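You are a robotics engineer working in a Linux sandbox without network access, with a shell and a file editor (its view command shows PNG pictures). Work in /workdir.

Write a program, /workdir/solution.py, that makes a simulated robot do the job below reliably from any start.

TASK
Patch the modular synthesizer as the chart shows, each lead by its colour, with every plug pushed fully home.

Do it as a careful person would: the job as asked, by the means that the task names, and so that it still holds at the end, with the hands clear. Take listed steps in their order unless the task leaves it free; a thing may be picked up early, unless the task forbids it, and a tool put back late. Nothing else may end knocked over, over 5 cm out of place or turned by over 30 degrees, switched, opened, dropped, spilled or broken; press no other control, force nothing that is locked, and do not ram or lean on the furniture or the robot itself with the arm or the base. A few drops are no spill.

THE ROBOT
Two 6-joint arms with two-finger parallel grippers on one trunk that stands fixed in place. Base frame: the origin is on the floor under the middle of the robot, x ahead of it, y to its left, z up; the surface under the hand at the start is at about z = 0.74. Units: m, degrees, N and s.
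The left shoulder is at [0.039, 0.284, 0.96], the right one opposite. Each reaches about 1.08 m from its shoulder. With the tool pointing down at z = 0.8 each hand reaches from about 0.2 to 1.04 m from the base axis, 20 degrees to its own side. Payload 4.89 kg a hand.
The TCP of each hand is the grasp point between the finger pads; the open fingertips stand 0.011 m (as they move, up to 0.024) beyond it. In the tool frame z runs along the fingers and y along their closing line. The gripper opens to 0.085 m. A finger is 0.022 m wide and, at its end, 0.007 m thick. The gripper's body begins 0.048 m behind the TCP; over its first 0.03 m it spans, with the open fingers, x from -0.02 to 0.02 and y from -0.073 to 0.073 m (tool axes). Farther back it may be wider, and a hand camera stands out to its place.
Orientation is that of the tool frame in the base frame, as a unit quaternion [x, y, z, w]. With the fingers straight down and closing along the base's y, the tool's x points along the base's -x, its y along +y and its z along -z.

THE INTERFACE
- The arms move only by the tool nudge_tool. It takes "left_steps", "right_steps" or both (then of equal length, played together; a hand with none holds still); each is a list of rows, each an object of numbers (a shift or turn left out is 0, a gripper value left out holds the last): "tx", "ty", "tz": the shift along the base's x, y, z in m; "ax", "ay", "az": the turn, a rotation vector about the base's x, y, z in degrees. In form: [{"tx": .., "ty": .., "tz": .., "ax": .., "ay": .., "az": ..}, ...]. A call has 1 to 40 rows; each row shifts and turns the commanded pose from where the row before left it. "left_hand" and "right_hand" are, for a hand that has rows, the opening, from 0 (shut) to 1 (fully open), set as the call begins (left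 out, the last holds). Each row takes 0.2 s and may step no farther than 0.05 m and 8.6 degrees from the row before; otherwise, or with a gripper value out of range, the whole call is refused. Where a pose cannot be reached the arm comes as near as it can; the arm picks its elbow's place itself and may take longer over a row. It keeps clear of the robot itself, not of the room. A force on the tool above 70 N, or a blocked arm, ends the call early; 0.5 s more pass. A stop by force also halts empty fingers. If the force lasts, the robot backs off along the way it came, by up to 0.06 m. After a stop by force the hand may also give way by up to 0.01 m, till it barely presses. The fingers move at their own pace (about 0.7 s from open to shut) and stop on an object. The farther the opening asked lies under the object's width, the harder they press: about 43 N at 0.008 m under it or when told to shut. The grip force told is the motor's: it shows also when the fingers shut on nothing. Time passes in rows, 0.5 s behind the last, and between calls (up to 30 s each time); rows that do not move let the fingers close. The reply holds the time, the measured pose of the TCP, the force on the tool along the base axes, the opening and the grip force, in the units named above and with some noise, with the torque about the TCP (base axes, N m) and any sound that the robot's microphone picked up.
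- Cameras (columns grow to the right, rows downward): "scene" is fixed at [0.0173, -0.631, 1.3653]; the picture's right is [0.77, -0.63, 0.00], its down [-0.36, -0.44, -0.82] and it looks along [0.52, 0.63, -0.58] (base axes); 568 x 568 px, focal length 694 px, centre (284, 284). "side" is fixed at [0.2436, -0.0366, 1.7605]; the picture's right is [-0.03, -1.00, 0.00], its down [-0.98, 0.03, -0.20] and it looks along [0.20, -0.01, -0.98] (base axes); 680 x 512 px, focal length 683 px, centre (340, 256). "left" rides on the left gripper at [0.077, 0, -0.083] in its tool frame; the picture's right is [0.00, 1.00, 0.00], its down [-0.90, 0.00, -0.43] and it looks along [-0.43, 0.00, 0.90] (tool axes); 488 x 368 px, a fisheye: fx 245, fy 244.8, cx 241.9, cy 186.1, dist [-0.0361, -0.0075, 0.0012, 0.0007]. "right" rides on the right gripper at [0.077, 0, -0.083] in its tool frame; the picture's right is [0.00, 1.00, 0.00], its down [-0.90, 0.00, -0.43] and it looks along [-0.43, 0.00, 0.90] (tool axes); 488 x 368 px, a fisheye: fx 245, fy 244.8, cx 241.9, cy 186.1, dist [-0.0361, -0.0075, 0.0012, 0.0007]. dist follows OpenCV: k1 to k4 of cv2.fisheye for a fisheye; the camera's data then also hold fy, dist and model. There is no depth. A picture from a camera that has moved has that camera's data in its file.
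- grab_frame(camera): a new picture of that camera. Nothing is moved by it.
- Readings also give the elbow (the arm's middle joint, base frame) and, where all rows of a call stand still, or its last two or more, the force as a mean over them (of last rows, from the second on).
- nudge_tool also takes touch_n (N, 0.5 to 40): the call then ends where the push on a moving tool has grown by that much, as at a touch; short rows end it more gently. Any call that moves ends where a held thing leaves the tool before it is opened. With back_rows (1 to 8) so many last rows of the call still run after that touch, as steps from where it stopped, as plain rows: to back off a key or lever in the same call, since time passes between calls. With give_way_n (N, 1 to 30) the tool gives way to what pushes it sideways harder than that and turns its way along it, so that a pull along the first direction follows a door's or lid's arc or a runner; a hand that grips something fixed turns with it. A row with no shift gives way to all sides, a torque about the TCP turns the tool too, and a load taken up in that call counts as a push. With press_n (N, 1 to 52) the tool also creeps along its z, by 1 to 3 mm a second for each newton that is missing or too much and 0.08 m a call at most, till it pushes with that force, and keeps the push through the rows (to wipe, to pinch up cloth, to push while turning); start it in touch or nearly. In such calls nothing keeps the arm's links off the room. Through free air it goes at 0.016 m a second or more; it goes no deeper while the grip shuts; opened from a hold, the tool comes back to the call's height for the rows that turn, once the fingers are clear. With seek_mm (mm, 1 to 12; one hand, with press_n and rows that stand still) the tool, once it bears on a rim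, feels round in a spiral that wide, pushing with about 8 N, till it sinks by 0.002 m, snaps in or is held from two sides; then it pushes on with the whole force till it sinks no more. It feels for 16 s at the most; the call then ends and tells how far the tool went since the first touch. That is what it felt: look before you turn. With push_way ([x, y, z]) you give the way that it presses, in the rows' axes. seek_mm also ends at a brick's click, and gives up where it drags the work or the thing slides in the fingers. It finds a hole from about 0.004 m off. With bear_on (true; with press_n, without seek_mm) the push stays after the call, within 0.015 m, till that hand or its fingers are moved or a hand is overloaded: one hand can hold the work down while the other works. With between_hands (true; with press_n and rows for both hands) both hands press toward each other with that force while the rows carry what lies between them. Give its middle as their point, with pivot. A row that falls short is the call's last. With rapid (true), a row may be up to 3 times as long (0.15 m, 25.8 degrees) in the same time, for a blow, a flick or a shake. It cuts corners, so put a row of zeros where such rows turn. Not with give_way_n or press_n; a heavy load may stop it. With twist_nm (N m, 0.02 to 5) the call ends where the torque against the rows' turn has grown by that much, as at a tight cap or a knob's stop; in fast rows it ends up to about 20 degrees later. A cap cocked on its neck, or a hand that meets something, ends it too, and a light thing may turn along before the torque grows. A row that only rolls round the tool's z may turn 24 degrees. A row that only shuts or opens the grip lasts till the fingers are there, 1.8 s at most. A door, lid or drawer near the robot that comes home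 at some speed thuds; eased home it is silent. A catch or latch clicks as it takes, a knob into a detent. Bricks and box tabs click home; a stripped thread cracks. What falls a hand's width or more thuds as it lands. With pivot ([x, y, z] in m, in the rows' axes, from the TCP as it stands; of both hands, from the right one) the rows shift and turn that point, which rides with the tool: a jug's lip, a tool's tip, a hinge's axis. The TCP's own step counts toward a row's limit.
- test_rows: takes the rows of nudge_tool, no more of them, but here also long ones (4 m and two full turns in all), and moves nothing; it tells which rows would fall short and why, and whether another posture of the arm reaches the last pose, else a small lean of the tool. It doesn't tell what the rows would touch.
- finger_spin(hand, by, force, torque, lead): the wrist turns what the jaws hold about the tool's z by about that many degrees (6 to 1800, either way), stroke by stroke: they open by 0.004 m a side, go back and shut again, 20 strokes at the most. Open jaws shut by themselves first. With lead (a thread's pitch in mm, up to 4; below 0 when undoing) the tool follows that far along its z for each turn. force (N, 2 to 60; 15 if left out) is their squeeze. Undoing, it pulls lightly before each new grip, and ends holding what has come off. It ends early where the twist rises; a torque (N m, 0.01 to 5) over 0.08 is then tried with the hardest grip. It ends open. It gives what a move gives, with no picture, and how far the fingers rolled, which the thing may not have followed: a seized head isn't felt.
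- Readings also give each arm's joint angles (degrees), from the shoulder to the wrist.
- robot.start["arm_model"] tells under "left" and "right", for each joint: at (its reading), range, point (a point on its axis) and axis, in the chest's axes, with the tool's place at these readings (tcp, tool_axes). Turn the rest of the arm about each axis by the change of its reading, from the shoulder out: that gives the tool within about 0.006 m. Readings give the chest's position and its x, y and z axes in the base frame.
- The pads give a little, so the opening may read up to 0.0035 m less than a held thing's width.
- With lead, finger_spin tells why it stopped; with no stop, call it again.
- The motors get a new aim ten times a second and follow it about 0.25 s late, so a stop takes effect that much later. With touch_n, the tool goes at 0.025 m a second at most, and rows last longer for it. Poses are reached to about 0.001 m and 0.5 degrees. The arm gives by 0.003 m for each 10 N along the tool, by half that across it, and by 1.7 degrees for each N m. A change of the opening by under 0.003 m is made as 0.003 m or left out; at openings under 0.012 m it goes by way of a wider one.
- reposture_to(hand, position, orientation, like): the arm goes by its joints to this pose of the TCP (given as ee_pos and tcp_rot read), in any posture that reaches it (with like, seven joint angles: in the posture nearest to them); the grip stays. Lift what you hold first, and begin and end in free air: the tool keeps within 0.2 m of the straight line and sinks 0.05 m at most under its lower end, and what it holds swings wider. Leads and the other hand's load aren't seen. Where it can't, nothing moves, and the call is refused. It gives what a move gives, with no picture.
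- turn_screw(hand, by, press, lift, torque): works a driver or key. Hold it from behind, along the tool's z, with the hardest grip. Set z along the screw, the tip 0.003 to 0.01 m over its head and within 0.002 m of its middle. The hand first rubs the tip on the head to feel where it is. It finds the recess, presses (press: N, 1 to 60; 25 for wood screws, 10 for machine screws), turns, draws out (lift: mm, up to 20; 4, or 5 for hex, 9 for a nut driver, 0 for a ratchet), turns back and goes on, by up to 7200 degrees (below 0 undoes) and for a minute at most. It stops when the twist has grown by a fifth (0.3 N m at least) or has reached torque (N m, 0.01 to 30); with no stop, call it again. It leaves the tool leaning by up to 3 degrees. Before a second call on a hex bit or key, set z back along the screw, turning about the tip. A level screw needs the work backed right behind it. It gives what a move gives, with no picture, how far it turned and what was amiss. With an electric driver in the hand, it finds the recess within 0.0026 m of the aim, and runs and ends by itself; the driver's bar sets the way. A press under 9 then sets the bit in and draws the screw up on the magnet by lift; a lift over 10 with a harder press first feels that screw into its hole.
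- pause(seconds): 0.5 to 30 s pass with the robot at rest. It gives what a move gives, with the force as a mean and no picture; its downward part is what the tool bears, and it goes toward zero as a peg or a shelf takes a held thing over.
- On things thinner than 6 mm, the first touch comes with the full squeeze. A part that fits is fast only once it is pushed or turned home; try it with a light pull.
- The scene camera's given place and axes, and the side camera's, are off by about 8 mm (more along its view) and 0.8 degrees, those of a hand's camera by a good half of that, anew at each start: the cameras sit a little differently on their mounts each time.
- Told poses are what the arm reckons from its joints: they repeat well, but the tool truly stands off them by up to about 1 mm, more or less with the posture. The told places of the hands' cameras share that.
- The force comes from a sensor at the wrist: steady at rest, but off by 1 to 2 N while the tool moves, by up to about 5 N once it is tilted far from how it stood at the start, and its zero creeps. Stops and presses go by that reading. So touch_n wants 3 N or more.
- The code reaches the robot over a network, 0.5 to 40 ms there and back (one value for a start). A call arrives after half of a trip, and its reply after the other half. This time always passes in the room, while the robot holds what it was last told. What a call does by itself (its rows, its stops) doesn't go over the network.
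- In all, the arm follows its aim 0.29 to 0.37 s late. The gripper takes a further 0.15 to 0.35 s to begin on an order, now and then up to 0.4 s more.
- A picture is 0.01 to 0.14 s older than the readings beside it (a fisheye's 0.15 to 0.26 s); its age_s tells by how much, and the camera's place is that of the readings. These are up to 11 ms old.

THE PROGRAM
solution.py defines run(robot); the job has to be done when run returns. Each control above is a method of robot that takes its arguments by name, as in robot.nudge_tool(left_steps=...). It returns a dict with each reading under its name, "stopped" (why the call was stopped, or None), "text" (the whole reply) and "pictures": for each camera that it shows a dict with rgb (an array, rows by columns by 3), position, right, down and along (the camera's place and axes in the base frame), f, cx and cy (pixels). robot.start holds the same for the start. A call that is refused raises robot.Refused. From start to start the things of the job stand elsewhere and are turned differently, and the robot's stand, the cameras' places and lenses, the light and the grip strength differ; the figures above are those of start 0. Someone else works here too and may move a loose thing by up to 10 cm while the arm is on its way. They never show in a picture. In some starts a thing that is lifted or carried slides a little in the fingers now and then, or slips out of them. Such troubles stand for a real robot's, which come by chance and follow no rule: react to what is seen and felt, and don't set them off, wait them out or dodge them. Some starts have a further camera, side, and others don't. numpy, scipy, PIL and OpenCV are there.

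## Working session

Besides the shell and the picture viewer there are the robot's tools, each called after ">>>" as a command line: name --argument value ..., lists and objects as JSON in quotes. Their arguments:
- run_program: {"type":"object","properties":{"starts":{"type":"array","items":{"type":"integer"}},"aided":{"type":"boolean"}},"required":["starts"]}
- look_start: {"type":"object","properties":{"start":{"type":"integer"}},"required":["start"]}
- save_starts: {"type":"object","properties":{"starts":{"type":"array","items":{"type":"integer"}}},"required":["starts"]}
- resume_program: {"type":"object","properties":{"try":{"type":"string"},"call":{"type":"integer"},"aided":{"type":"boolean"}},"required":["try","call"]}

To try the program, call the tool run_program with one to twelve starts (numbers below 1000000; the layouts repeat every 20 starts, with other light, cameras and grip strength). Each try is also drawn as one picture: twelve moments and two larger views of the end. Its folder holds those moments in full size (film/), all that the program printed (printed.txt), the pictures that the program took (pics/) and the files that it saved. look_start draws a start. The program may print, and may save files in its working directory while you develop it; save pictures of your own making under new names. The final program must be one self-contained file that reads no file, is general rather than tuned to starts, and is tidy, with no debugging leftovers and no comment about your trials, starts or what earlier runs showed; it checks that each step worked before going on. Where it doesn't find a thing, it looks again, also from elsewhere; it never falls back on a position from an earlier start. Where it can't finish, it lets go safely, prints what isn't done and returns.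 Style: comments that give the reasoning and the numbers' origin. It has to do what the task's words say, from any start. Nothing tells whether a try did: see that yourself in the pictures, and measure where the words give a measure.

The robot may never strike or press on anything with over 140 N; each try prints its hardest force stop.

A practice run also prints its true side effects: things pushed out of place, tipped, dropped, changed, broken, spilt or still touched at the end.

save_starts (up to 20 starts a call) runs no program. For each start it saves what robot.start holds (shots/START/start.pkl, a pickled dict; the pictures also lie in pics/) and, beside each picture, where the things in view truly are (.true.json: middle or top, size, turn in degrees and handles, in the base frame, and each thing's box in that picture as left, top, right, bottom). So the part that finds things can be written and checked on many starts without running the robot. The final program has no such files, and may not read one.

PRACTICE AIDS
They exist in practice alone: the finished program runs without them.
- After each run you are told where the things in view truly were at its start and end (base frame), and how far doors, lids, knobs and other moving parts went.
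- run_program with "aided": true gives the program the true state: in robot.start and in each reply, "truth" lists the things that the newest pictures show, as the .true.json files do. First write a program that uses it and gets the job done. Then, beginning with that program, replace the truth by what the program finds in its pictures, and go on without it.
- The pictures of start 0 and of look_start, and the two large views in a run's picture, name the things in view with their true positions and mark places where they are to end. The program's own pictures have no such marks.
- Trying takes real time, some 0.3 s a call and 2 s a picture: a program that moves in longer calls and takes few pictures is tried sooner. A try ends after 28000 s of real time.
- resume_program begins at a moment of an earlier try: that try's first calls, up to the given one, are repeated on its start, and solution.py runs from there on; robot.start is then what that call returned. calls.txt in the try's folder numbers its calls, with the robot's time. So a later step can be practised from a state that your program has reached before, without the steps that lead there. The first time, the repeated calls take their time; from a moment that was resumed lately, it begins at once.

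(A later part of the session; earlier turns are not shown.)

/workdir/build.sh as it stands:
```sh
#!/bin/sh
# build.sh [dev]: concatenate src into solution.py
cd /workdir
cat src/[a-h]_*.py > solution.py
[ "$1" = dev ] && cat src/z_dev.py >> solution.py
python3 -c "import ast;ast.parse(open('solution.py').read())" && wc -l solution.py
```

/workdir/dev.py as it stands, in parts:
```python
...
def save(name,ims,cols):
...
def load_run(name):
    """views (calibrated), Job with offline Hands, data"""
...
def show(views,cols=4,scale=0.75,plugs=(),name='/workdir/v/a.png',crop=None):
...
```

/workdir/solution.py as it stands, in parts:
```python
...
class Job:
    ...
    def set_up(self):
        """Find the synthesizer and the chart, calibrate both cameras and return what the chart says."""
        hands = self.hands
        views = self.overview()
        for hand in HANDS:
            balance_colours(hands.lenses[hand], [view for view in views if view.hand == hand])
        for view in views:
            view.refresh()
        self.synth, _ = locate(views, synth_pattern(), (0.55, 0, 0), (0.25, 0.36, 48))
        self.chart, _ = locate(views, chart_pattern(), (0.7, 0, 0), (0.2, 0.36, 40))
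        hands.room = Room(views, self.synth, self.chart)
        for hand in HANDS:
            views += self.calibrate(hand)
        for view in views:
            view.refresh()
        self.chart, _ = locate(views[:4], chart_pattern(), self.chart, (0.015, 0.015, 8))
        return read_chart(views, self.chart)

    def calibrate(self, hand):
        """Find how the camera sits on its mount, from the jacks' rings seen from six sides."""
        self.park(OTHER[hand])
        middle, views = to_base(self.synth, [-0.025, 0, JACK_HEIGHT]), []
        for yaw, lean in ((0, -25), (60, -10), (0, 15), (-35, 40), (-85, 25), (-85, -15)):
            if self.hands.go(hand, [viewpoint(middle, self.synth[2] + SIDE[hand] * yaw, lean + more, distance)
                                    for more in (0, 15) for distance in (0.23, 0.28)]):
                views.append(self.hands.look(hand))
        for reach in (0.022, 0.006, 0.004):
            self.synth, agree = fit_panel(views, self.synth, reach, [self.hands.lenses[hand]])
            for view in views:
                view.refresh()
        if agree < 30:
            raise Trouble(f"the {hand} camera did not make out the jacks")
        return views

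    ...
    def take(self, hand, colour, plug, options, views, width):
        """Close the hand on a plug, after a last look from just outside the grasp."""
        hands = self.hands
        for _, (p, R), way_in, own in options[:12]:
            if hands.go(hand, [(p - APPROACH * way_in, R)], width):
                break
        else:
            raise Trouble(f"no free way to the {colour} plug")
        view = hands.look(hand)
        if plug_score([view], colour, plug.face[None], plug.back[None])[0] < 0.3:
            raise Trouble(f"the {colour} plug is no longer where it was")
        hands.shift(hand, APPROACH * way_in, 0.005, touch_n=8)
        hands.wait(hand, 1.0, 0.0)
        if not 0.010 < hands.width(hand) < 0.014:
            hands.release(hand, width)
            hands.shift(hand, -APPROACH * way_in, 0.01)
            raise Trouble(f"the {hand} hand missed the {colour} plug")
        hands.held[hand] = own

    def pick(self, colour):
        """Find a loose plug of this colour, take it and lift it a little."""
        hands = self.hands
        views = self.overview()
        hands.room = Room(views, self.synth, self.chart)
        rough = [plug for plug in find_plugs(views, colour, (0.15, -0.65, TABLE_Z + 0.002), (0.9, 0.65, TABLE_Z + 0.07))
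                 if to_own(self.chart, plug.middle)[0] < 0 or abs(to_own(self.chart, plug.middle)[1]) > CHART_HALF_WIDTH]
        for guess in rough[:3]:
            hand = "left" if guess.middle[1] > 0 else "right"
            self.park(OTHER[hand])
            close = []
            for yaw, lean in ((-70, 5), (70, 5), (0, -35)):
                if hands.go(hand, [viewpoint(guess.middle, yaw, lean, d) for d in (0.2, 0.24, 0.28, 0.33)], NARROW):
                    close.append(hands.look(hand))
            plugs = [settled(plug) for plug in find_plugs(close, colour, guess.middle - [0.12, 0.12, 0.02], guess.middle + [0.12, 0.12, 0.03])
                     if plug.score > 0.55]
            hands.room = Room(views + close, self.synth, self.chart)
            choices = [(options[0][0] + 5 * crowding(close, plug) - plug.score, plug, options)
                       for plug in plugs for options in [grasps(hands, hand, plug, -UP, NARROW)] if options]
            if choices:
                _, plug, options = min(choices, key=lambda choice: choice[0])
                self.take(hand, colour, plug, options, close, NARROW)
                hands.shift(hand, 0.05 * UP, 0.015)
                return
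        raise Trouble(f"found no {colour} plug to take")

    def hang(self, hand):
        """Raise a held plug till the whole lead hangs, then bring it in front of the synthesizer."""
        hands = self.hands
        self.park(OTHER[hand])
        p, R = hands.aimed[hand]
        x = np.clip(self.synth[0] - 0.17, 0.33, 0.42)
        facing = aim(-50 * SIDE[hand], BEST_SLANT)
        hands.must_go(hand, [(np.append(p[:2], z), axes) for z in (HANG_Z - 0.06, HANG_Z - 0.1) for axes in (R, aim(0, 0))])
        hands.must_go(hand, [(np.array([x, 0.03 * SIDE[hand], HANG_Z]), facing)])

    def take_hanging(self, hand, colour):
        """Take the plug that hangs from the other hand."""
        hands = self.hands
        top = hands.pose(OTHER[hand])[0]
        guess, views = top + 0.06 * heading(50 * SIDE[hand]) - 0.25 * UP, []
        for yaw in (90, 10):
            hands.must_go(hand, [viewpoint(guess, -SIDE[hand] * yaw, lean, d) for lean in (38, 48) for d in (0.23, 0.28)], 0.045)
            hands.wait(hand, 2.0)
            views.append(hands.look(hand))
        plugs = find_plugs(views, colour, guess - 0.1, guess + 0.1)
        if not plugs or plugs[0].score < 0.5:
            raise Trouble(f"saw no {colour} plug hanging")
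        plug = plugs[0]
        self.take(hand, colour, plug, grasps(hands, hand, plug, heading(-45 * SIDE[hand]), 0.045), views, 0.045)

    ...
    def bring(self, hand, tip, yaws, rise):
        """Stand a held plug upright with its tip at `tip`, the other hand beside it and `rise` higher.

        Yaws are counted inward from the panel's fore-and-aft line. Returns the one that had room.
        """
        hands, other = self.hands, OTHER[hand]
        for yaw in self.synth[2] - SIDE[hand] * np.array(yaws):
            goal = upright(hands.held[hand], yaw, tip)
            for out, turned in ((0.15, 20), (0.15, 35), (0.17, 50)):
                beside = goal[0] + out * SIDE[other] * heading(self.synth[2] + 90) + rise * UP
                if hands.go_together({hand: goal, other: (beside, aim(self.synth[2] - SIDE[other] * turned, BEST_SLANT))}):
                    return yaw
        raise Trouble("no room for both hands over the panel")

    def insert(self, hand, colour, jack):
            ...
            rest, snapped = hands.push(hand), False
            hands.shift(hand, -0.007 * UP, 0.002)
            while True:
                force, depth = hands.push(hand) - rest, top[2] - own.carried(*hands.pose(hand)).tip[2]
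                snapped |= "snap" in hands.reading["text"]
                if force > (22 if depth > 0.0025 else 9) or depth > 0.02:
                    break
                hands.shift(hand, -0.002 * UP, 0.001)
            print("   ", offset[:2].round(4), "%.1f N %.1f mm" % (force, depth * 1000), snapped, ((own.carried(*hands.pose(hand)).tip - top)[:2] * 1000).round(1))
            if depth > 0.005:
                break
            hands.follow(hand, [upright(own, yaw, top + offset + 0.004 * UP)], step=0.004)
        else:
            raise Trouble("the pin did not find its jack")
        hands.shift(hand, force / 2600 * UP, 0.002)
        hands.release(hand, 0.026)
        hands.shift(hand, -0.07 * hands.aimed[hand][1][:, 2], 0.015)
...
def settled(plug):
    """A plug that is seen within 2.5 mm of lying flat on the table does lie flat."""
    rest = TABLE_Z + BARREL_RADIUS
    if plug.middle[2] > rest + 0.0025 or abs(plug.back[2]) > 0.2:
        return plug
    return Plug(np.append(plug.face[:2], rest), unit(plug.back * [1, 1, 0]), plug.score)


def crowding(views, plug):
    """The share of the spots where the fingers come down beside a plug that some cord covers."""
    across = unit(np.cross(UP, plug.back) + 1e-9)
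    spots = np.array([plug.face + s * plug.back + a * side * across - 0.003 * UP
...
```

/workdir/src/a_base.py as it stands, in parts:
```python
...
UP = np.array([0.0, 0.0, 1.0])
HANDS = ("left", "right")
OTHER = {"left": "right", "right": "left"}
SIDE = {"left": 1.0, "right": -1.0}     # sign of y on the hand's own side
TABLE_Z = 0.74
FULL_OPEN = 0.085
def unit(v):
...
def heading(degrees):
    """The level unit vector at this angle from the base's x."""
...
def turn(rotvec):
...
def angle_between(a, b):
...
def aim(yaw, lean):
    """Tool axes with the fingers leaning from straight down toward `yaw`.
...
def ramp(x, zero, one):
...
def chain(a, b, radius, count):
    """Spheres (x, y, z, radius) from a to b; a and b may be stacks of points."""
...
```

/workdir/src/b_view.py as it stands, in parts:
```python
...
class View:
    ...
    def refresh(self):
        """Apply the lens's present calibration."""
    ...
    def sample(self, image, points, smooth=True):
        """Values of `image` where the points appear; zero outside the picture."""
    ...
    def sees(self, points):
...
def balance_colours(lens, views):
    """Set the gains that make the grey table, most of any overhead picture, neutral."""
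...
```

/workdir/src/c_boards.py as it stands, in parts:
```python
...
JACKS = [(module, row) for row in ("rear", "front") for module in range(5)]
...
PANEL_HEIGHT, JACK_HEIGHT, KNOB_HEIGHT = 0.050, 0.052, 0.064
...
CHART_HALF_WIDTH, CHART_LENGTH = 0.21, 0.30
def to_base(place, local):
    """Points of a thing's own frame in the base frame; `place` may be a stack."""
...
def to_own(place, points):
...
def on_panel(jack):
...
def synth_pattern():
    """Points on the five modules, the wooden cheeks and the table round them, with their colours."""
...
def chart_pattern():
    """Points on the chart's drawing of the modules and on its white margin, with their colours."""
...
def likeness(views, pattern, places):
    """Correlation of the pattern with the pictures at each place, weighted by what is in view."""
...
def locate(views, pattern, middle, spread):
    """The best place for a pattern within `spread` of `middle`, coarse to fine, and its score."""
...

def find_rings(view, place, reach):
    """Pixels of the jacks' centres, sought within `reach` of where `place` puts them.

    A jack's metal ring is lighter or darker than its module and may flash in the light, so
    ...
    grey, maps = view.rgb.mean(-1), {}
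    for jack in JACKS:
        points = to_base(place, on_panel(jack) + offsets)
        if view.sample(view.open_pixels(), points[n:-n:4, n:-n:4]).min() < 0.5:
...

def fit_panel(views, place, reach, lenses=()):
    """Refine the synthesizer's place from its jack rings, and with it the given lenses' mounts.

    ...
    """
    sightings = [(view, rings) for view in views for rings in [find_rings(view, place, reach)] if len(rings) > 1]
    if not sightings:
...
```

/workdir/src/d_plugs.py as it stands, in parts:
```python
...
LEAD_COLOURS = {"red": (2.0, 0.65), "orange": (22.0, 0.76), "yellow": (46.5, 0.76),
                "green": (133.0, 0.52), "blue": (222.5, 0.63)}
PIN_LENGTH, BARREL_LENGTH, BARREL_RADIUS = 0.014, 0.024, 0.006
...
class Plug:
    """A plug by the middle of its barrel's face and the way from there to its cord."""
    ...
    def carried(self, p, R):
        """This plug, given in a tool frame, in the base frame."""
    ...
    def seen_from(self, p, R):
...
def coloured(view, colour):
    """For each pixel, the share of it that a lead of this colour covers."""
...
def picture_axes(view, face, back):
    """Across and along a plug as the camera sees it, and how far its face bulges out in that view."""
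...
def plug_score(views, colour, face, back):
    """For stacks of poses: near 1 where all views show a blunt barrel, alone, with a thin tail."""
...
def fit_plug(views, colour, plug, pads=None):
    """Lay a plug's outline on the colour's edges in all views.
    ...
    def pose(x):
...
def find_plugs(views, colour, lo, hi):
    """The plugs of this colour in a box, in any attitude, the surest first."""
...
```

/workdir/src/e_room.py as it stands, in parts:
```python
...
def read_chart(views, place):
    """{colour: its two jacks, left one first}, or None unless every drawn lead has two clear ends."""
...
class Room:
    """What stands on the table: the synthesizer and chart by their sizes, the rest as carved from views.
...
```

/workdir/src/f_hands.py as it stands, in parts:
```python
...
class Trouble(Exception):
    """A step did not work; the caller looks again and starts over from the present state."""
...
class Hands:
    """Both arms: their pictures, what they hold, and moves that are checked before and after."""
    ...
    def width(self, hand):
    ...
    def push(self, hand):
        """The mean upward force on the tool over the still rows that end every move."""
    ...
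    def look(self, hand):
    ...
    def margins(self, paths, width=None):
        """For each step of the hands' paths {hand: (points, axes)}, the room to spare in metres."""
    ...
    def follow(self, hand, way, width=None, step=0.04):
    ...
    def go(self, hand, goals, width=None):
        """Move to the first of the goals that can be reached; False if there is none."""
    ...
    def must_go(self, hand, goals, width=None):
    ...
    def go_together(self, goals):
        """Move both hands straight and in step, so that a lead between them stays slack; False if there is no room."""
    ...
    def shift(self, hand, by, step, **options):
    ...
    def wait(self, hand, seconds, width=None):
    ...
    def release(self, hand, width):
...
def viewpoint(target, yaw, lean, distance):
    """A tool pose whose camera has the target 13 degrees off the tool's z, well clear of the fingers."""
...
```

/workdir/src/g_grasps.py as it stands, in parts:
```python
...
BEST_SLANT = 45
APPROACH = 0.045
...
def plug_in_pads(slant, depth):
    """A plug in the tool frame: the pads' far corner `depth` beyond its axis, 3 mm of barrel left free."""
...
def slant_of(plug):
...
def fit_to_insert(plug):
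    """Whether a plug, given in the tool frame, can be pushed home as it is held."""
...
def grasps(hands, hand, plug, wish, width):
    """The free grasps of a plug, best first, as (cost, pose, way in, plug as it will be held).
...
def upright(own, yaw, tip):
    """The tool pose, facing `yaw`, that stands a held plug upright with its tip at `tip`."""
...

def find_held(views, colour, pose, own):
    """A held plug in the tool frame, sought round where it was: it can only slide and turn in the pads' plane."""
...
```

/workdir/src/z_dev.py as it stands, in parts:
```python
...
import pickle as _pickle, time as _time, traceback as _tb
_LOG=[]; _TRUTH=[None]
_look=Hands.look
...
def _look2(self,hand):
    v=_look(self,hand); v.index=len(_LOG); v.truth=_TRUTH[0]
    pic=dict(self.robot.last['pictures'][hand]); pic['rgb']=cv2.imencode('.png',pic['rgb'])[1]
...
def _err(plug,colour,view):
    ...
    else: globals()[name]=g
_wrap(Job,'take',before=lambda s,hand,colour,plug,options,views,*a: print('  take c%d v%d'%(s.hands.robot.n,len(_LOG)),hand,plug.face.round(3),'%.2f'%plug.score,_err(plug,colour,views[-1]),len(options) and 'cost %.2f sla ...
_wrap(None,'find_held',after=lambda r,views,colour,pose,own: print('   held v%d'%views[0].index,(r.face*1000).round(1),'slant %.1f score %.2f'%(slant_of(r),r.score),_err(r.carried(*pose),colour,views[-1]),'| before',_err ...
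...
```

View /workdir/v/b.png

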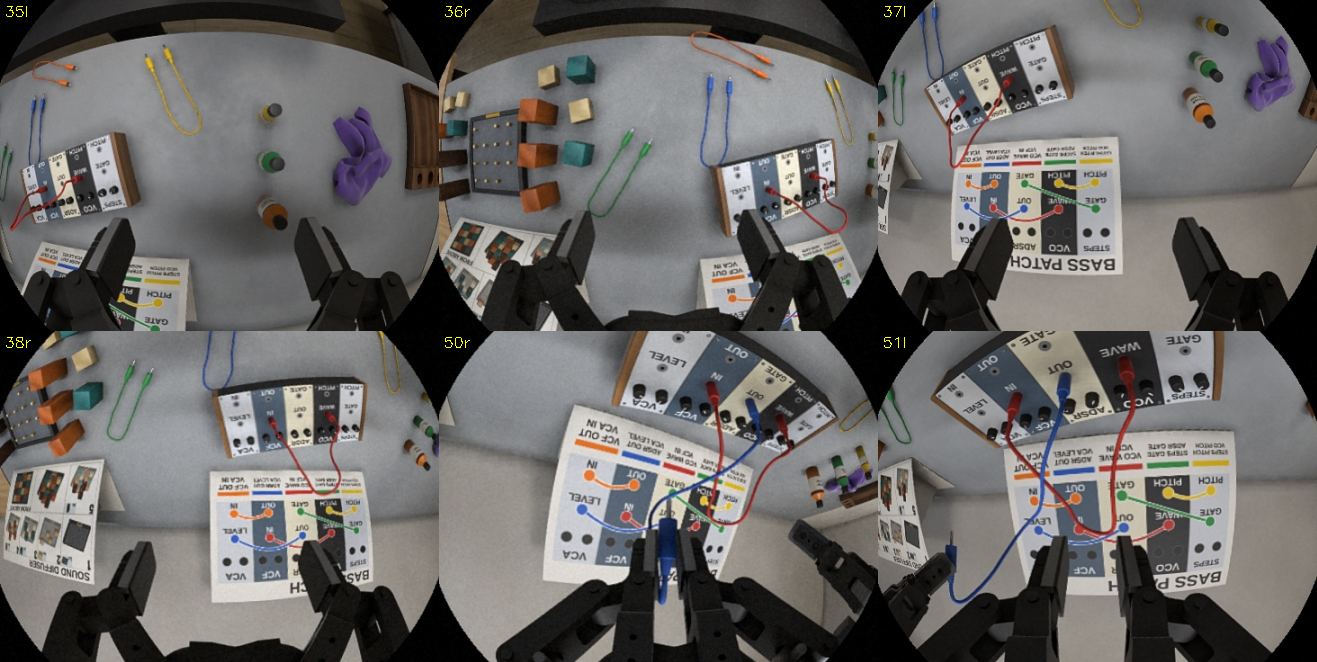

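```bash
cd /workdir && cp -r src src_v1 && python3 - <<'EOF'
import re
p='src/c_boards.py'; s=open(p).read()
s=s.replace('''def find_rings(view, place, reach):
    """Pixels of the jacks' centres, sought within `reach` of where `place` puts them.
''','''def find_rings(view, place, jacks, reach):
    """Pixels of these jacks' centres, sought within `reach` of where `place` puts them.
''').replace("    for jack in JACKS:\n        points = to_base(place, on_panel(jack) + offsets)","    for jack in jacks:\n        points = to_base(place, on_panel(jack) + offsets)")
s=s.replace('''def fit_panel(views, place, reach, lenses=()):
    """Refine the synthesizer's place from its jack rings, and with it the given lenses' mounts.''','''def fit_panel(views, place, jacks, reach, lenses=()):
    """Refine the synthesizer's place from its empty jacks' rings, and with it the given lenses' mounts.''')
s=s.replace("for rings in [find_rings(view, place, reach)] if len(rings) > 1]","for rings in [find_rings(view, place, jacks, reach)] if rings]")
open(p,'w').write(s)
EOF
cat > src/h_job.py <<'EOF'


# ------------------------------------------------------------------------ job

NARROW = 0.030      # opening that passes between two plugs 40 mm apart
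WIDE = 0.045        # opening for a plug that sways in the air
HANG_Z = 1.22       # a lead held this high clears the bottles with its lower plug
HOME_FORCE = 22.0   # a plug snaps in at about 14 N
ARM_STIFFNESS = 2600.0      # N/m, pushing down with the fingers at 45 degrees
YAWS = (20, 35, 5, 50, 65, -10)     # of a hand at a jack, inward from the panel's fore-and-aft line


class Job:
    def __init__(self, robot):
        self.hands = Hands(robot)
        self.synth = self.chart = None
        self.seated = {}        # jack: colour

    def jack_top(self, jack):
        return to_base(self.synth, on_panel(jack))

    def empty_jacks(self):
        return [jack for jack in JACKS if jack not in self.seated]

    def mind_plugs(self, but=None):
        """Make the plugs that are in count as obstacles."""
        self.hands.fixtures = np.concatenate([np.zeros((0, 4))] + [
            chain(self.jack_top(jack), self.jack_top(jack) + 0.04 * UP, 0.007, 5) for jack in self.seated if jack != but])

    def park(self, hand):
        self.hands.must_go(hand, [(np.array([x, 0.42 * SIDE[hand], 1.10]), aim(0, 0)) for x in (0.40, 0.32)])

    # ---- looking round

    def overview(self, shift=(0.0, 0.0, 0.0)):
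        """Six pictures of the table and the chart; those from outside show how low the things at its ends are."""
        views = []
        for x, y, z, yaw, lean in ((0.42, 0.60, 1.08, 90, -5), (0.48, 0.28, 1.05, 0, -20), (0.45, 0.17, 1.10, 0, 20)):
            for hand in HANDS:
                self.hands.must_go(hand, [(np.array([x, y * SIDE[hand], z + up]) + shift, aim(-SIDE[hand] * yaw, lean))
                                          for up in (0, 0.06, 0.12)], FULL_OPEN)
            views += [self.hands.look(hand) for hand in HANDS]
        return views

    def set_up(self):
        """Find the synthesizer and the chart, calibrate both cameras and return what the chart says."""
        hands = self.hands
        views = self.overview()
        for hand in HANDS:
            balance_colours(hands.lenses[hand], [view for view in views if view.hand == hand])
        for view in views:
            view.refresh()
        self.synth, _ = locate(views[2:], synth_pattern(), (0.55, 0, 0), (0.25, 0.36, 48))
        self.chart, _ = locate(views[2:], chart_pattern(), (0.7, 0, 0), (0.2, 0.36, 40))
        hands.room = Room(views, self.synth, self.chart)
        for hand in HANDS:
            views += self.calibrate(hand)
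        for view in views:
            view.refresh()
        self.chart, _ = locate(views[2:6], chart_pattern(), self.chart, (0.015, 0.015, 8))
        return read_chart(views, self.chart)

    def calibrate(self, hand):
        """Find how the camera sits on its mount, from the jacks' rings seen from six sides."""
        self.park(OTHER[hand])
        middle, views = to_base(self.synth, [-0.025, 0, JACK_HEIGHT]), []
        for yaw, lean in ((0, -25), (60, -10), (0, 15), (-35, 40), (-85, 25), (-85, -15)):
            if self.hands.go(hand, [viewpoint(middle, self.synth[2] + SIDE[hand] * yaw, lean + more, distance)
                                    for more in (0, 15) for distance in (0.23, 0.28)]):
                views.append(self.hands.look(hand))
        for reach in (0.022, 0.006, 0.004):
            self.synth, agree = fit_panel(views, self.synth, JACKS, reach, [self.hands.lenses[hand]])
            for view in views:
                view.refresh()
        if agree < 30:
            raise Trouble(f"the {hand} camera did not make out the jacks")
        return views

    def track_synth(self, views):
        """Follow the synthesizer if it has been moved, and refine its place on the empty jacks."""
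        place, score = locate(views, synth_pattern(), self.synth, (0.12, 0.12, 24))
        if score > likeness(views, synth_pattern(), self.synth[None])[0] + 0.1:
            self.synth, _ = fit_panel(views, place, self.empty_jacks(), 0.008)
            self.hands.room.synth = self.synth
            self.mind_plugs()
            return True
        return False

    # ---- taking a lead

    def take(self, hand, colour, plug, options, width):
        """Close the hand on a plug, after a last look from just outside the grasp."""
        hands = self.hands
        for _, (p, R), way_in, own in options[:12]:
            if hands.go(hand, [(p - APPROACH * way_in, R)], width):
                break
        else:
            raise Trouble(f"no free way to the {colour} plug")
        view = hands.look(hand)
        if plug_score([view], colour, plug.face[None], plug.back[None])[0] < 0.3:
            raise Trouble(f"the {colour} plug is no longer where it was")
        hands.shift(hand, APPROACH * way_in, 0.005, touch_n=8)
        hands.wait(hand, 1.0, 0.0)
        if not 0.010 < hands.width(hand) < 0.014:
            hands.release(hand, width)
            hands.shift(hand, -APPROACH * way_in, 0.01)
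            raise Trouble(f"the {hand} hand missed the {colour} plug")
        hands.held[hand] = own

    def pick(self, colour):
        """Find a loose plug of this colour, take it and lift it a little."""
        hands = self.hands
        views = self.overview()
        self.track_synth(views[2:])
        hands.room = Room(views, self.synth, self.chart)
        rough = [plug for plug in find_plugs(views, colour, (0.15, -0.65, TABLE_Z + 0.002), (0.9, 0.65, TABLE_Z + 0.07))
                 if to_own(self.chart, plug.middle)[0] < 0 or abs(to_own(self.chart, plug.middle)[1]) > CHART_HALF_WIDTH]
        for guess in rough[:3]:
            hand = "left" if guess.middle[1] > 0 else "right"
            self.park(OTHER[hand])
            close = []
            for yaw, lean in ((-70, 5), (70, 5), (0, -35)):
                if hands.go(hand, [viewpoint(guess.middle, yaw, lean, d) for d in (0.2, 0.24, 0.28, 0.33)], NARROW):
                    close.append(hands.look(hand))
            plugs = [settled(plug) for plug in find_plugs(close, colour, guess.middle - [0.12, 0.12, 0.02], guess.middle + [0.12, 0.12, 0.03])
                     if plug.score > 0.55]
            hands.room = Room(views + close, self.synth, self.chart)
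            choices = [(options[0][0] + 5 * crowding(close, plug) - plug.score, plug, options)
                       for plug in plugs for options in [grasps(hands, hand, plug, -UP, NARROW)] if options]
            if choices:
                _, plug, options = min(choices, key=lambda choice: choice[0])
                self.take(hand, colour, plug, options, NARROW)
                hands.shift(hand, 0.05 * UP, 0.015)
                return
        raise Trouble(f"found no {colour} plug to take")

    def hang(self, hand):
        """Raise a held plug till the whole lead hangs, then bring it in front of the synthesizer."""
        hands = self.hands
        self.park(OTHER[hand])
        p, R = hands.aimed[hand]
        x = np.clip(self.synth[0] - 0.17, 0.33, 0.42)
        facing = aim(-50 * SIDE[hand], BEST_SLANT)
        hands.must_go(hand, [(np.append(p[:2], z), axes) for z in (HANG_Z - 0.06, HANG_Z - 0.1) for axes in (R, aim(0, 0))])
        hands.must_go(hand, [(np.array([x, 0.03 * SIDE[hand], HANG_Z]), facing)])

    def take_hanging(self, hand, colour):
        """Take the plug that hangs from the other hand."""
        hands = self.hands
        top = hands.pose(OTHER[hand])[0]
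        guess, views = top + 0.06 * heading(50 * SIDE[hand]) - 0.25 * UP, []
        for yaw in (90, 10):
            hands.must_go(hand, [viewpoint(guess, -SIDE[hand] * yaw, lean, d) for lean in (38, 48) for d in (0.23, 0.28)], WIDE)
            hands.wait(hand, 2.0)
            views.append(hands.look(hand))
        plugs = find_plugs(views, colour, guess - 0.1, guess + 0.1)
        if not plugs or plugs[0].score < 0.5:
            raise Trouble(f"saw no {colour} plug hanging")
        self.take(hand, colour, plugs[0], grasps(hands, hand, plugs[0], heading(-45 * SIDE[hand]), WIDE), WIDE)

    def let_go(self, hand, width=NARROW):
        """Open the hand and draw it back along its fingers, so that no cord stays between them."""
        self.hands.release(hand, width)
        self.hands.shift(hand, -0.07 * self.hands.aimed[hand][1][:, 2], 0.015)

    def grip_at(self, hand, jack):
        """Close the hand on the plug that stands in a jack; False if there is none."""
        hands, own = self.hands, plug_in_pads(BEST_SLANT, 0.011)[0]
        self.mind_plugs(but=jack)
        for yaw in self.synth[2] - SIDE[hand] * np.array(YAWS):
            p, R = upright(own, yaw, self.jack_top(jack) + (0.002 - PIN_LENGTH) * UP)
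            if hands.margins({hand: (p[None], R[None])}, NARROW)[0] > 0 and hands.go(hand, [(p - 0.09 * R[:, 2], R)], NARROW):
                break
        else:
            raise Trouble("no free way to a plug in the panel")
        hands.shift(hand, 0.09 * R[:, 2], 0.005, touch_n=8)
        hands.wait(hand, 1.0, 0.0)
        if hands.width(hand) < 0.010:
            self.let_go(hand)
            return False
        hands.held[hand] = own
        return True

    def unplug(self, hand, jack):
        if self.grip_at(hand, jack):
            for _ in range(12):
                self.hands.shift(hand, 0.002 * UP, 0.001)
                print("     pull %.1f" % self.hands.push(hand), self.hands.pose(hand)[0], self.hands.width(hand), "snap" in self.hands.reading["text"])
        del self.seated[jack]

    # ---- plugging in

    def bring(self, hand, tip, rise):
        """Stand a held plug upright with its tip at `tip`, the other hand beside it and `rise` higher.

        Returns the yaw at which there was room.
        """
        hands, other = self.hands, OTHER[hand]
        for yaw in self.synth[2] - SIDE[hand] * np.array(YAWS):
            goal = upright(hands.held[hand], yaw, tip)
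            for out, turned in ((0.15, 20), (0.15, 35), (0.17, 50)):
                beside = goal[0] + out * SIDE[other] * heading(self.synth[2] + 90) + rise * UP
                if hands.go_together({hand: goal, other: (beside, aim(self.synth[2] - SIDE[other] * turned, BEST_SLANT))}):
                    return yaw
        raise Trouble("no room for both hands over the panel")

    def check_grip(self, hand, colour, jack):
        """Look with both cameras at how a plug sits in the hand, and at its jack below."""
        hands = self.hands
        self.bring(hand, self.jack_top(jack) + 0.14 * UP, -0.01)
        views = [hands.look(h) for h in (hand, OTHER[hand])]
        if self.track_synth(views):
            raise Trouble("the synthesizer has been moved")
        self.synth, _ = fit_panel(views, self.synth, self.empty_jacks(), 0.004)
        hands.held[hand] = find_held(views, colour, hands.pose(hand), hands.held[hand])

    def press(self, hand, jack, rest):
        """Push down in 2 mm steps till the plug is home or its pin bears on the panel.

        Returns how deep the pin is and whether it was heard to snap in.
        """
        hands, snapped = self.hands, False
        while True:
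            force = hands.push(hand) - rest
            depth = self.jack_top(jack)[2] - hands.held[hand].carried(*hands.pose(hand)).tip[2]
            snapped |= "snap" in hands.reading["text"]
            if force > (HOME_FORCE if depth > 0.0025 else 9) or depth > PIN_LENGTH + 0.008:
                print("     %.1f N %.1f mm" % (force, depth * 1000), snapped)
                hands.shift(hand, max(force, 0) / ARM_STIFFNESS * UP, 0.002)
                return depth, snapped
            hands.shift(hand, -0.002 * UP, 0.001)

    def insert(self, hand, colour, jack):
        hands = self.hands
        own, top = hands.held[hand], self.jack_top(jack)
        yaw = self.bring(hand, top + 0.02 * UP, 0.10)
        offsets = [np.zeros(3)] + [0.003 * heading(a) for a in range(0, 360, 60)] + [0.0055 * heading(a) for a in range(0, 360, 30)]
        for offset in offsets:
            above = upright(own, yaw, top + offset + 0.004 * UP)
            hands.follow(hand, [above], step=0.008)
            rest = hands.push(hand)
            hands.shift(hand, -0.007 * UP, 0.002)
            depth, snapped = self.press(hand, jack, rest)
            if snapped:
                self.seated[jack] = colour
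                self.let_go(hand)
                self.mind_plugs()
                return
            hands.follow(hand, [above], step=0.004)
            if depth > 0.005:
                break
        raise Trouble(f"the {colour} plug did not go into its jack")

    # ---- one lead

    def advance(self, colour, jacks):
        """Take the next step for one lead, from whatever the hands hold and whatever is plugged in."""
        hands = self.hands
        jack_of = dict(zip(HANDS, jacks))
        waiting = [hand for hand in HANDS if jack_of[hand] not in self.seated]
        ready = [hand for hand in hands.held if fit_to_insert(hands.held[hand])]
        if all(hand in ready for hand in waiting):
            hand = waiting[0]
            self.check_grip(hand, colour, jack_of[hand])
            if fit_to_insert(hands.held[hand]):
                self.insert(hand, colour, jack_of[hand])
        elif len(waiting) == 1:
            # The cord is too short to regrip one end while the other is in.
            hand = OTHER[waiting[0]]
            if waiting[0] not in hands.held:
                self.park(waiting[0])
            self.unplug(hand, jack_of[hand])
        elif not hands.held:
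            self.pick(colour)
        else:
            holder = (ready or list(hands.held))[0]
            if OTHER[holder] in hands.held:
                self.let_go(OTHER[holder], WIDE)
            self.hang(holder)
            self.take_hanging(OTHER[holder], colour)

    def patch(self, colour, jacks):
        for _ in range(12):
            if all(jack in self.seated for jack in jacks):
                return
            try:
                self.advance(colour, jacks)
            except Trouble as trouble:
                print(f"{colour} lead: {trouble}")
                for hand in HANDS:
                    if hand not in self.hands.held and self.hands.width(hand) < 0.02:
                        self.hands.release(hand, WIDE)
        raise Trouble(f"gave up on the {colour} lead")


def settled(plug):
    """A plug that is seen within 2.5 mm of lying flat on the table does lie flat."""
    rest = TABLE_Z + BARREL_RADIUS
    if plug.middle[2] > rest + 0.0025 or abs(plug.back[2]) > 0.2:
        return plug
    return Plug(np.append(plug.face[:2], rest), unit(plug.back * [1, 1, 0]), plug.score)


def crowding(views, plug):
    """The share of the spots where the fingers come down beside a plug that some cord covers."""
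    across = unit(np.cross(UP, plug.back) + 1e-9)
    spots = np.array([plug.face + s * plug.back + a * side * across - 0.003 * UP
                      for s in np.arange(0.010, 0.03, 0.003) for a in np.arange(0.011, 0.03, 0.002) for side in (-1, 1)])
    covered = [np.max([view.sample(coloured(view, colour), spots) for colour in LEAD_COLOURS], axis=0) for view in views]
    return float((np.median(covered, axis=0) > 0.3).mean())


def run(robot):
    job = Job(robot)
    chart = job.set_up()
    for colour, jacks in sorted(chart.items(), key=lambda item: [row for _, row in item[1]].count("front")):
        job.patch(colour, jacks)
    job.overview()
    job.park("right")
    job.unplug("left", (0, "front"))
    job.hands.look("left")
    job.hands.look("right")
EOF
python3 - <<'EOF'
p='/workdir/src/z_dev.py'; s=open(p).read()
s=s.replace("v=_look(self,hand); v.index","v=_look(self,hand); _LAST[0]=v; v.index").replace("_LOG=[];","_LOG=[]; _LAST=[None];")
s=s.replace("lambda s,hand,colour,plug,options,views,*a: print('  take c%d v%d'%(s.hands.robot.n,len(_LOG)),hand,plug.face.round(3),'%.2f'%plug.score,_err(plug,colour,views[-1])","lambda s,hand,colour,plug,options,*a: print(' take c%d v%d'%(s.hands.robot.n,len(_LOG)),colour,hand,plug.face.round(3),'%.2f'%plug.score,_err(plug,colour,_LAST[0])")
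open(p,'w').write(s)
EOF
./build.sh dev
```

```text
1366 solution.py
```

>>> run_program --starts '[0]' --aided true

```text
start 0: the program ran to its end; ended at 339 s after 164 calls; force stops 0; side effects: ms red lead a is still touched; ms red lead is still touched; picture: runs/015_start0/film.png
truly, at the start (base frame, m): yellow lead middle [0.35, 0.212, 0.743]; yellow plug middle [0.251, 0.189, 0.746], turned -66.0 degrees; yellow plug middle [0.268, 0.153, 0.746], turned -66.0 degrees; green lead middle [0.513, -0.376, 0.743]; green plug middle [0.438, -0.306, 0.746], turned -122.0 degrees; green plug middle [0.417, -0.34, 0.746], turned -122.0 degrees; red lead middle [0.537, 0.312, 0.743]; red plug middle [0.435, 0.32, 0.746], turned -83.0 degrees; red plug middle [0.44, 0.28, 0.746], turned -83.0 degrees; blue lead middle [0.409, -0.173, 0.743]; blue plug middle [0.312, -0.142, 0.746], turned -96.0 degrees; blue plug middle [0.308, -0.182, 0.746], turned -96.0 degrees; orange lead middle [0.223, -0.15, 0.743]; orange plug middle [0.277, -0.064, 0.746], turned 159.0 degrees; orange plug middle [0.24, -0.05, 0.746], turned 159.0 degrees; polish bottle middle [0.545, 0.375, 0.795], turned -75.0 degrees
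truly, at the end (base frame, m): yellow lead middle [0.35, 0.212, 0.743]; yellow plug middle [0.251, 0.189, 0.746], turned -66.0 degrees; yellow plug middle [0.268, 0.153, 0.746], turned -66.0 degrees; green lead middle [0.513, -0.376, 0.743]; green plug middle [0.438, -0.306, 0.746], turned -122.0 degrees; green plug middle [0.417, -0.34, 0.746], turned -122.0 degrees; red lead middle [0.312, -0.014, 1.121]; red plug middle [0.342, -0.02, 1.202], turned 95.0 degrees; red plug middle [0.332, -0.022, 0.964], turned -145.0 degrees; blue lead middle [0.409, -0.173, 0.743]; blue plug middle [0.312, -0.142, 0.746], turned -96.0 degrees; blue plug middle [0.308, -0.182, 0.746], turned -96.0 degrees; orange lead middle [0.223, -0.15, 0.743]; orange plug middle [0.277, -0.064, 0.746], turned 159.0 degrees; orange plug middle [0.24, -0.05, 0.746], turned 159.0 degrees; modular synthesizer middle [0.503, -0.025, 0.772], turned -77.0 degrees
 take c57 v27 red left [0.43  0.278 0.746] 0.99 err [ 0.2 -0.4  0. ] tilt 90/90 cost -0.26 slant 45 skew 20
 take c71 v30 red right [ 0.39  -0.001  0.938] 0.98 err [0.1 0.2 0.3] tilt 4/3 cost -1.26 slant 45 skew 0
   held v31 [ 5.7  0.1 35.7] slant -0.7 score 0.94 err [-5.6  0.7 -0. ] tilt 46/3 | before err [ 0.4 -0.2  3.7] tilt 0/3
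 take c89 v35 red left [ 0.314 -0.017  0.979] 0.52 err [-8.8  6.1 18.1] tilt 6/48 cost -1.26 slant 45 skew 0
red lead: the red plug is no longer where it was
red lead: saw no red plug hanging
red lead: saw no red plug hanging
 take c118 v42 red left [0.321 0.002 0.991] 0.52 err [-12.3  14.4  20.7] tilt 119/47 cost -0.79 slant 45 skew 0
red lead: no free way to the red plug
 take c127 v44 red left [ 0.319 -0.003  0.989] 0.52 err [-13.8  10.4  18.2] tilt 122/47 cost -0.87 slant 45 skew 0
red lead: the left hand fell short (out of reach)
red lead: saw no red plug hanging
red lead: saw no red plug hanging
red lead: saw no red plug hanging
red lead: saw no red plug hanging
Traceback (most recent call last):
  File "solution.py", line 1362, in run
    try: _run(spy)
         ~~~~^^^^^
  File "solution.py", line 1306, in run
    job.patch(colour, jacks)
    ~~~~~~~~~^^^^^^^^^^^^^^^
  File "solution.py", line 1282, in patch
    raise Trouble(f"gave up on the {colour} lead")
<run_path>.Trouble: gave up on the red lead

calls 164 views 52 cpu 30 t 339.1
```

```bash
cd /workdir && cat > t8.py <<'EOF'
exec(open('dev.py').read())
vs,job=load_run('015_start0')
v=vs[31]; own=v.held['left']; pose=v.grippers['left'][:2]
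r=find_held([vs[31],vs[32]],'red',pose,own)
st=fit_plug([vs[31],vs[32]],'red',own.carried(*pose),pose)
print(r.score,st.score)
show([vs[31],vs[32]],2,4,[r.carried(*pose)],crop=(own.carried(*pose).middle,100),name='v/b.png')
show([vs[i] for i in (31,32,33,34,35,36)],3,0.75)
a=cv2.imread('v/a.png'); b=cv2.imread('v/b.png'); save('v/a.png',[a[:,:,::-1],b[:,:,::-1]],1)
EOF
python3 t8.py
```

```text
0.9388640701833822 0.6557475696643558
```

View /workdir/v/a.png

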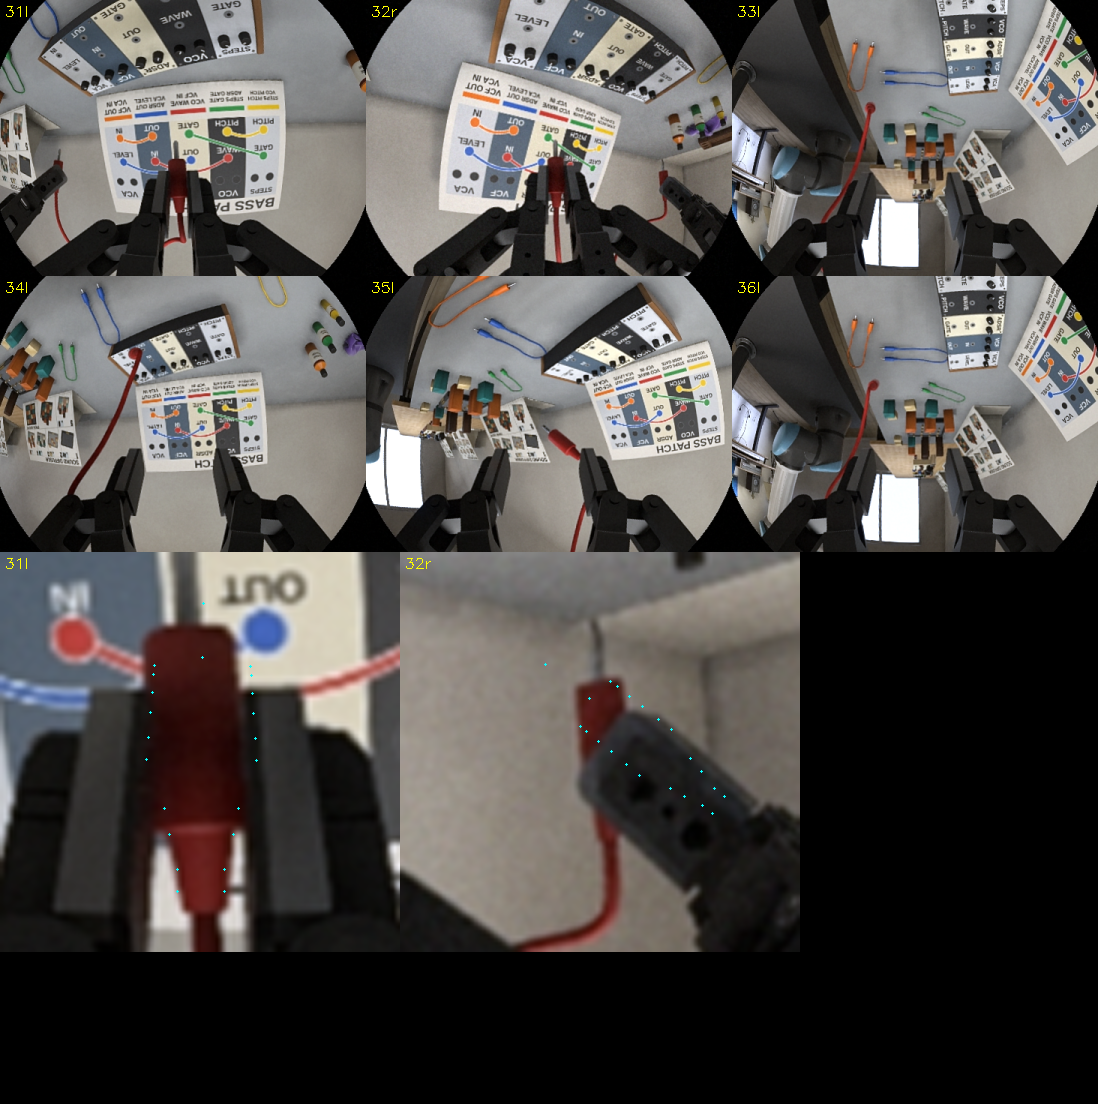

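```bash
cd /workdir && python3 - <<'EOF'
p='src/g_grasps.py'; s=open(p).read()
i=s.index("def find_held(")
s=s[:i]+'''def explained(views, colour, face, back):
    """For stacks of poses: the picture area that shows the colour where a plug would, less the area that does not.

    Unlike a share of what is in view, this gives nothing to a pose that hides behind a finger.
    """
    s, a = np.array([(s, a) for s in np.arange(0.0015, BARREL_LENGTH, 0.003) for a in (-0.004, 0, 0.004)]
                    + [(s, a) for s in (0.026, 0.030, 0.034) for a in (-0.0015, 0.0015)], np.float32).T[..., None]
    total = 0.0
    for view in views:
        across, along, _ = picture_axes(view, face, back)
        points = face[:, None] + s * back[:, None] + a * across[:, None]
        area = np.abs((back * along).sum(-1)) / ((face + 0.015 * back - view.eye) ** 2).sum(-1)
        total = total + area * (view.sees(points) * (2 * ramp(view.sample(coloured(view, colour), points), 0.2, 0.6) - 1)).mean(1)
    return total


def find_held(views, colour, pose, own):
    """A held plug in the tool frame, sought round where it was: it can only slide and turn in the pads' plane."""
    turns = turn(np.radians(np.arange(-60, 61, 6))[:, None] * [0, 1, 0])
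    shifts = np.stack(np.meshgrid(np.arange(-8, 9), 0, np.arange(-8, 9)), -1).reshape(-1, 1, 3) * 0.0018
    backs = np.broadcast_to(turns @ own.back, (len(shifts), len(turns), 3))
    faces = own.middle + shifts - BARREL_LENGTH / 2 * backs
    faces, backs = pose[0] + faces.reshape(-1, 3) @ pose[1].T, backs.reshape(-1, 3) @ pose[1].T
    best = explained(views, colour, faces, backs).argmax()
    stayed, moved = (fit_plug(views, colour, guess, pose) for guess in (own.carried(*pose), Plug(faces[best], backs[best])))
    areas = explained(views, colour, np.array([stayed.face, moved.face]), np.array([stayed.back, moved.back]))
    return (moved if 0.9 * areas[1] > areas[0] else stayed).seen_from(*pose)
'''
open(p,'w').write(s)
EOF
cat >> dev.py <<'EOF'
def err(plug,colour,view):
    c=plug.face+0.0105*plug.back
    T=[t for t in view.truth if t['name']==colour+' plug']
    if not T: return 'no truth'
    t=min(T,key=lambda t:np.linalg.norm(c-t['centre']))
    return 'err %s tilt %.0f/%s'%(((c-t['centre'])*1000).round(1),angle_between(plug.back,UP),t['tilt'])
EOF
cat > t8.py <<'EOF'
exec(open('dev.py').read())
rng=np.random.default_rng(0)
for run,items in (('015_start0',[(31,'red')]),('014_start0',[(27,'red'),(31,'red'),(46,'blue'),(50,'blue')])):
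    vs,job=load_run(run)
    for i,c in items:
        v=vs[i]; own=v.held[v.hand]; pose=v.grippers[v.hand][:2]; V=[vs[i],vs[i+1]]
        for k in range(4):
            o=own
            if k:
                b=turn(np.array([0,np.radians(rng.uniform(-30,30)),0]))@own.back
                o=Plug(own.middle+rng.uniform(-.008,.008,3)*[1,0,1]-0.012*b,b)
            r=find_held(V,c,pose,o); q=r.carried(*pose)
            print(run,i,k,'slant %.1f'%slant_of(r),(r.tip*1000).round(1),'score %.2f area %.1f'%(r.score,explained(V,c,q.face[None],q.back[None])[0]),err(q,c,V[-1]))
EOF
python3 t8.py
```

```text
015_start0 31 0 slant 44.6 [19.1 -0.1 45.2] score 0.66 area 69.3 err [-1.1 -0.1  0.9] tilt 0/3
015_start0 31 1 slant 44.6 [19.1 -0.1 45.2] score 0.66 area 69.3 err [-1.1 -0.1  0.9] tilt 0/3
015_start0 31 2 slant 51.7 [21.2 -0.  43.6] score 0.59 area 67.8 err [-0.7 -0.   0.5] tilt 7/3
015_start0 31 3 slant 44.4 [19.  -0.2 45.3] score 0.66 area 70.7 err [-1.1 -0.2  0.9] tilt 1/3
014_start0 27 0 slant 44.4 [18.6 -0.1 44.4] score 0.81 area 71.0 err [-2.   0.   0.7] tilt 1/4
014_start0 27 1 slant 44.4 [18.6 -0.1 44.3] score 0.82 area 70.5 err [-2.   0.   0.7] tilt 1/4
014_start0 27 2 slant 44.0 [18.4 -0.1 44.4] score 0.89 area 69.8 err [-2.   0.   0.8] tilt 1/4
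014_start0 27 3 slant 37.7 [16.6 -0.1 45.6] score 0.74 area 65.9 err [-2.6  0.1  1. ] tilt 7/4
014_start0 31 0 slant 47.2 [22.8 -0.3 38.8] score 0.96 area 57.7 err [-0.7 -0.5 -0.8] tilt 2/2
014_start0 31 1 slant 47.2 [22.9 -0.3 38.7] score 0.96 area 57.8 err [-0.8 -0.5 -0.8] tilt 2/2
014_start0 31 2 slant 46.8 [22.7 -0.3 39.1] score 0.96 area 58.3 err [-0.6 -0.4 -0.9] tilt 2/2
014_start0 31 3 slant 25.4 [16.6 -0.3 42.3] score 0.93 area 52.3 err [-2.6 -1.8 -0.2] tilt 20/2
014_start0 46 0 slant 48.2 [21.  -0.1 37.5] score 0.96 area 71.9 err [-2.1 -0.   0.6] tilt 3/3
014_start0 46 1 slant 59.6 [26.1  0.2 29. ] score 0.41 area 69.8 err [-6.8  0.9  2.3] tilt 15/3
014_start0 46 2 slant 48.1 [21.  -0.  37.6] score 0.96 area 71.9 err [-2.   0.   0.6] tilt 3/3
014_start0 46 3 slant 46.5 [20.   0.  38.8] score 0.96 area 71.2 err [-1.2  0.   0.4] tilt 2/3
014_start0 50 0 slant 47.1 [18.2 -0.1 44.3] score 0.97 area 57.3 err [-0.1 -1.   0.9] tilt 2/5
014_start0 50 1 slant 54.1 [19.9 -0.1 42.9] score 0.45 area 56.3 err [ 0.6 -0.6  0.3] tilt 9/5
014_start0 50 2 slant 47.1 [18.2 -0.1 44.3] score 0.97 area 57.3 err [-0.1 -1.   0.9] tilt 2/5
014_start0 50 3 slant 47.1 [18.2 -0.1 44.3] score 0.97 area 57.3 err [-0.1 -1.   0.9] tilt 2/5
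```

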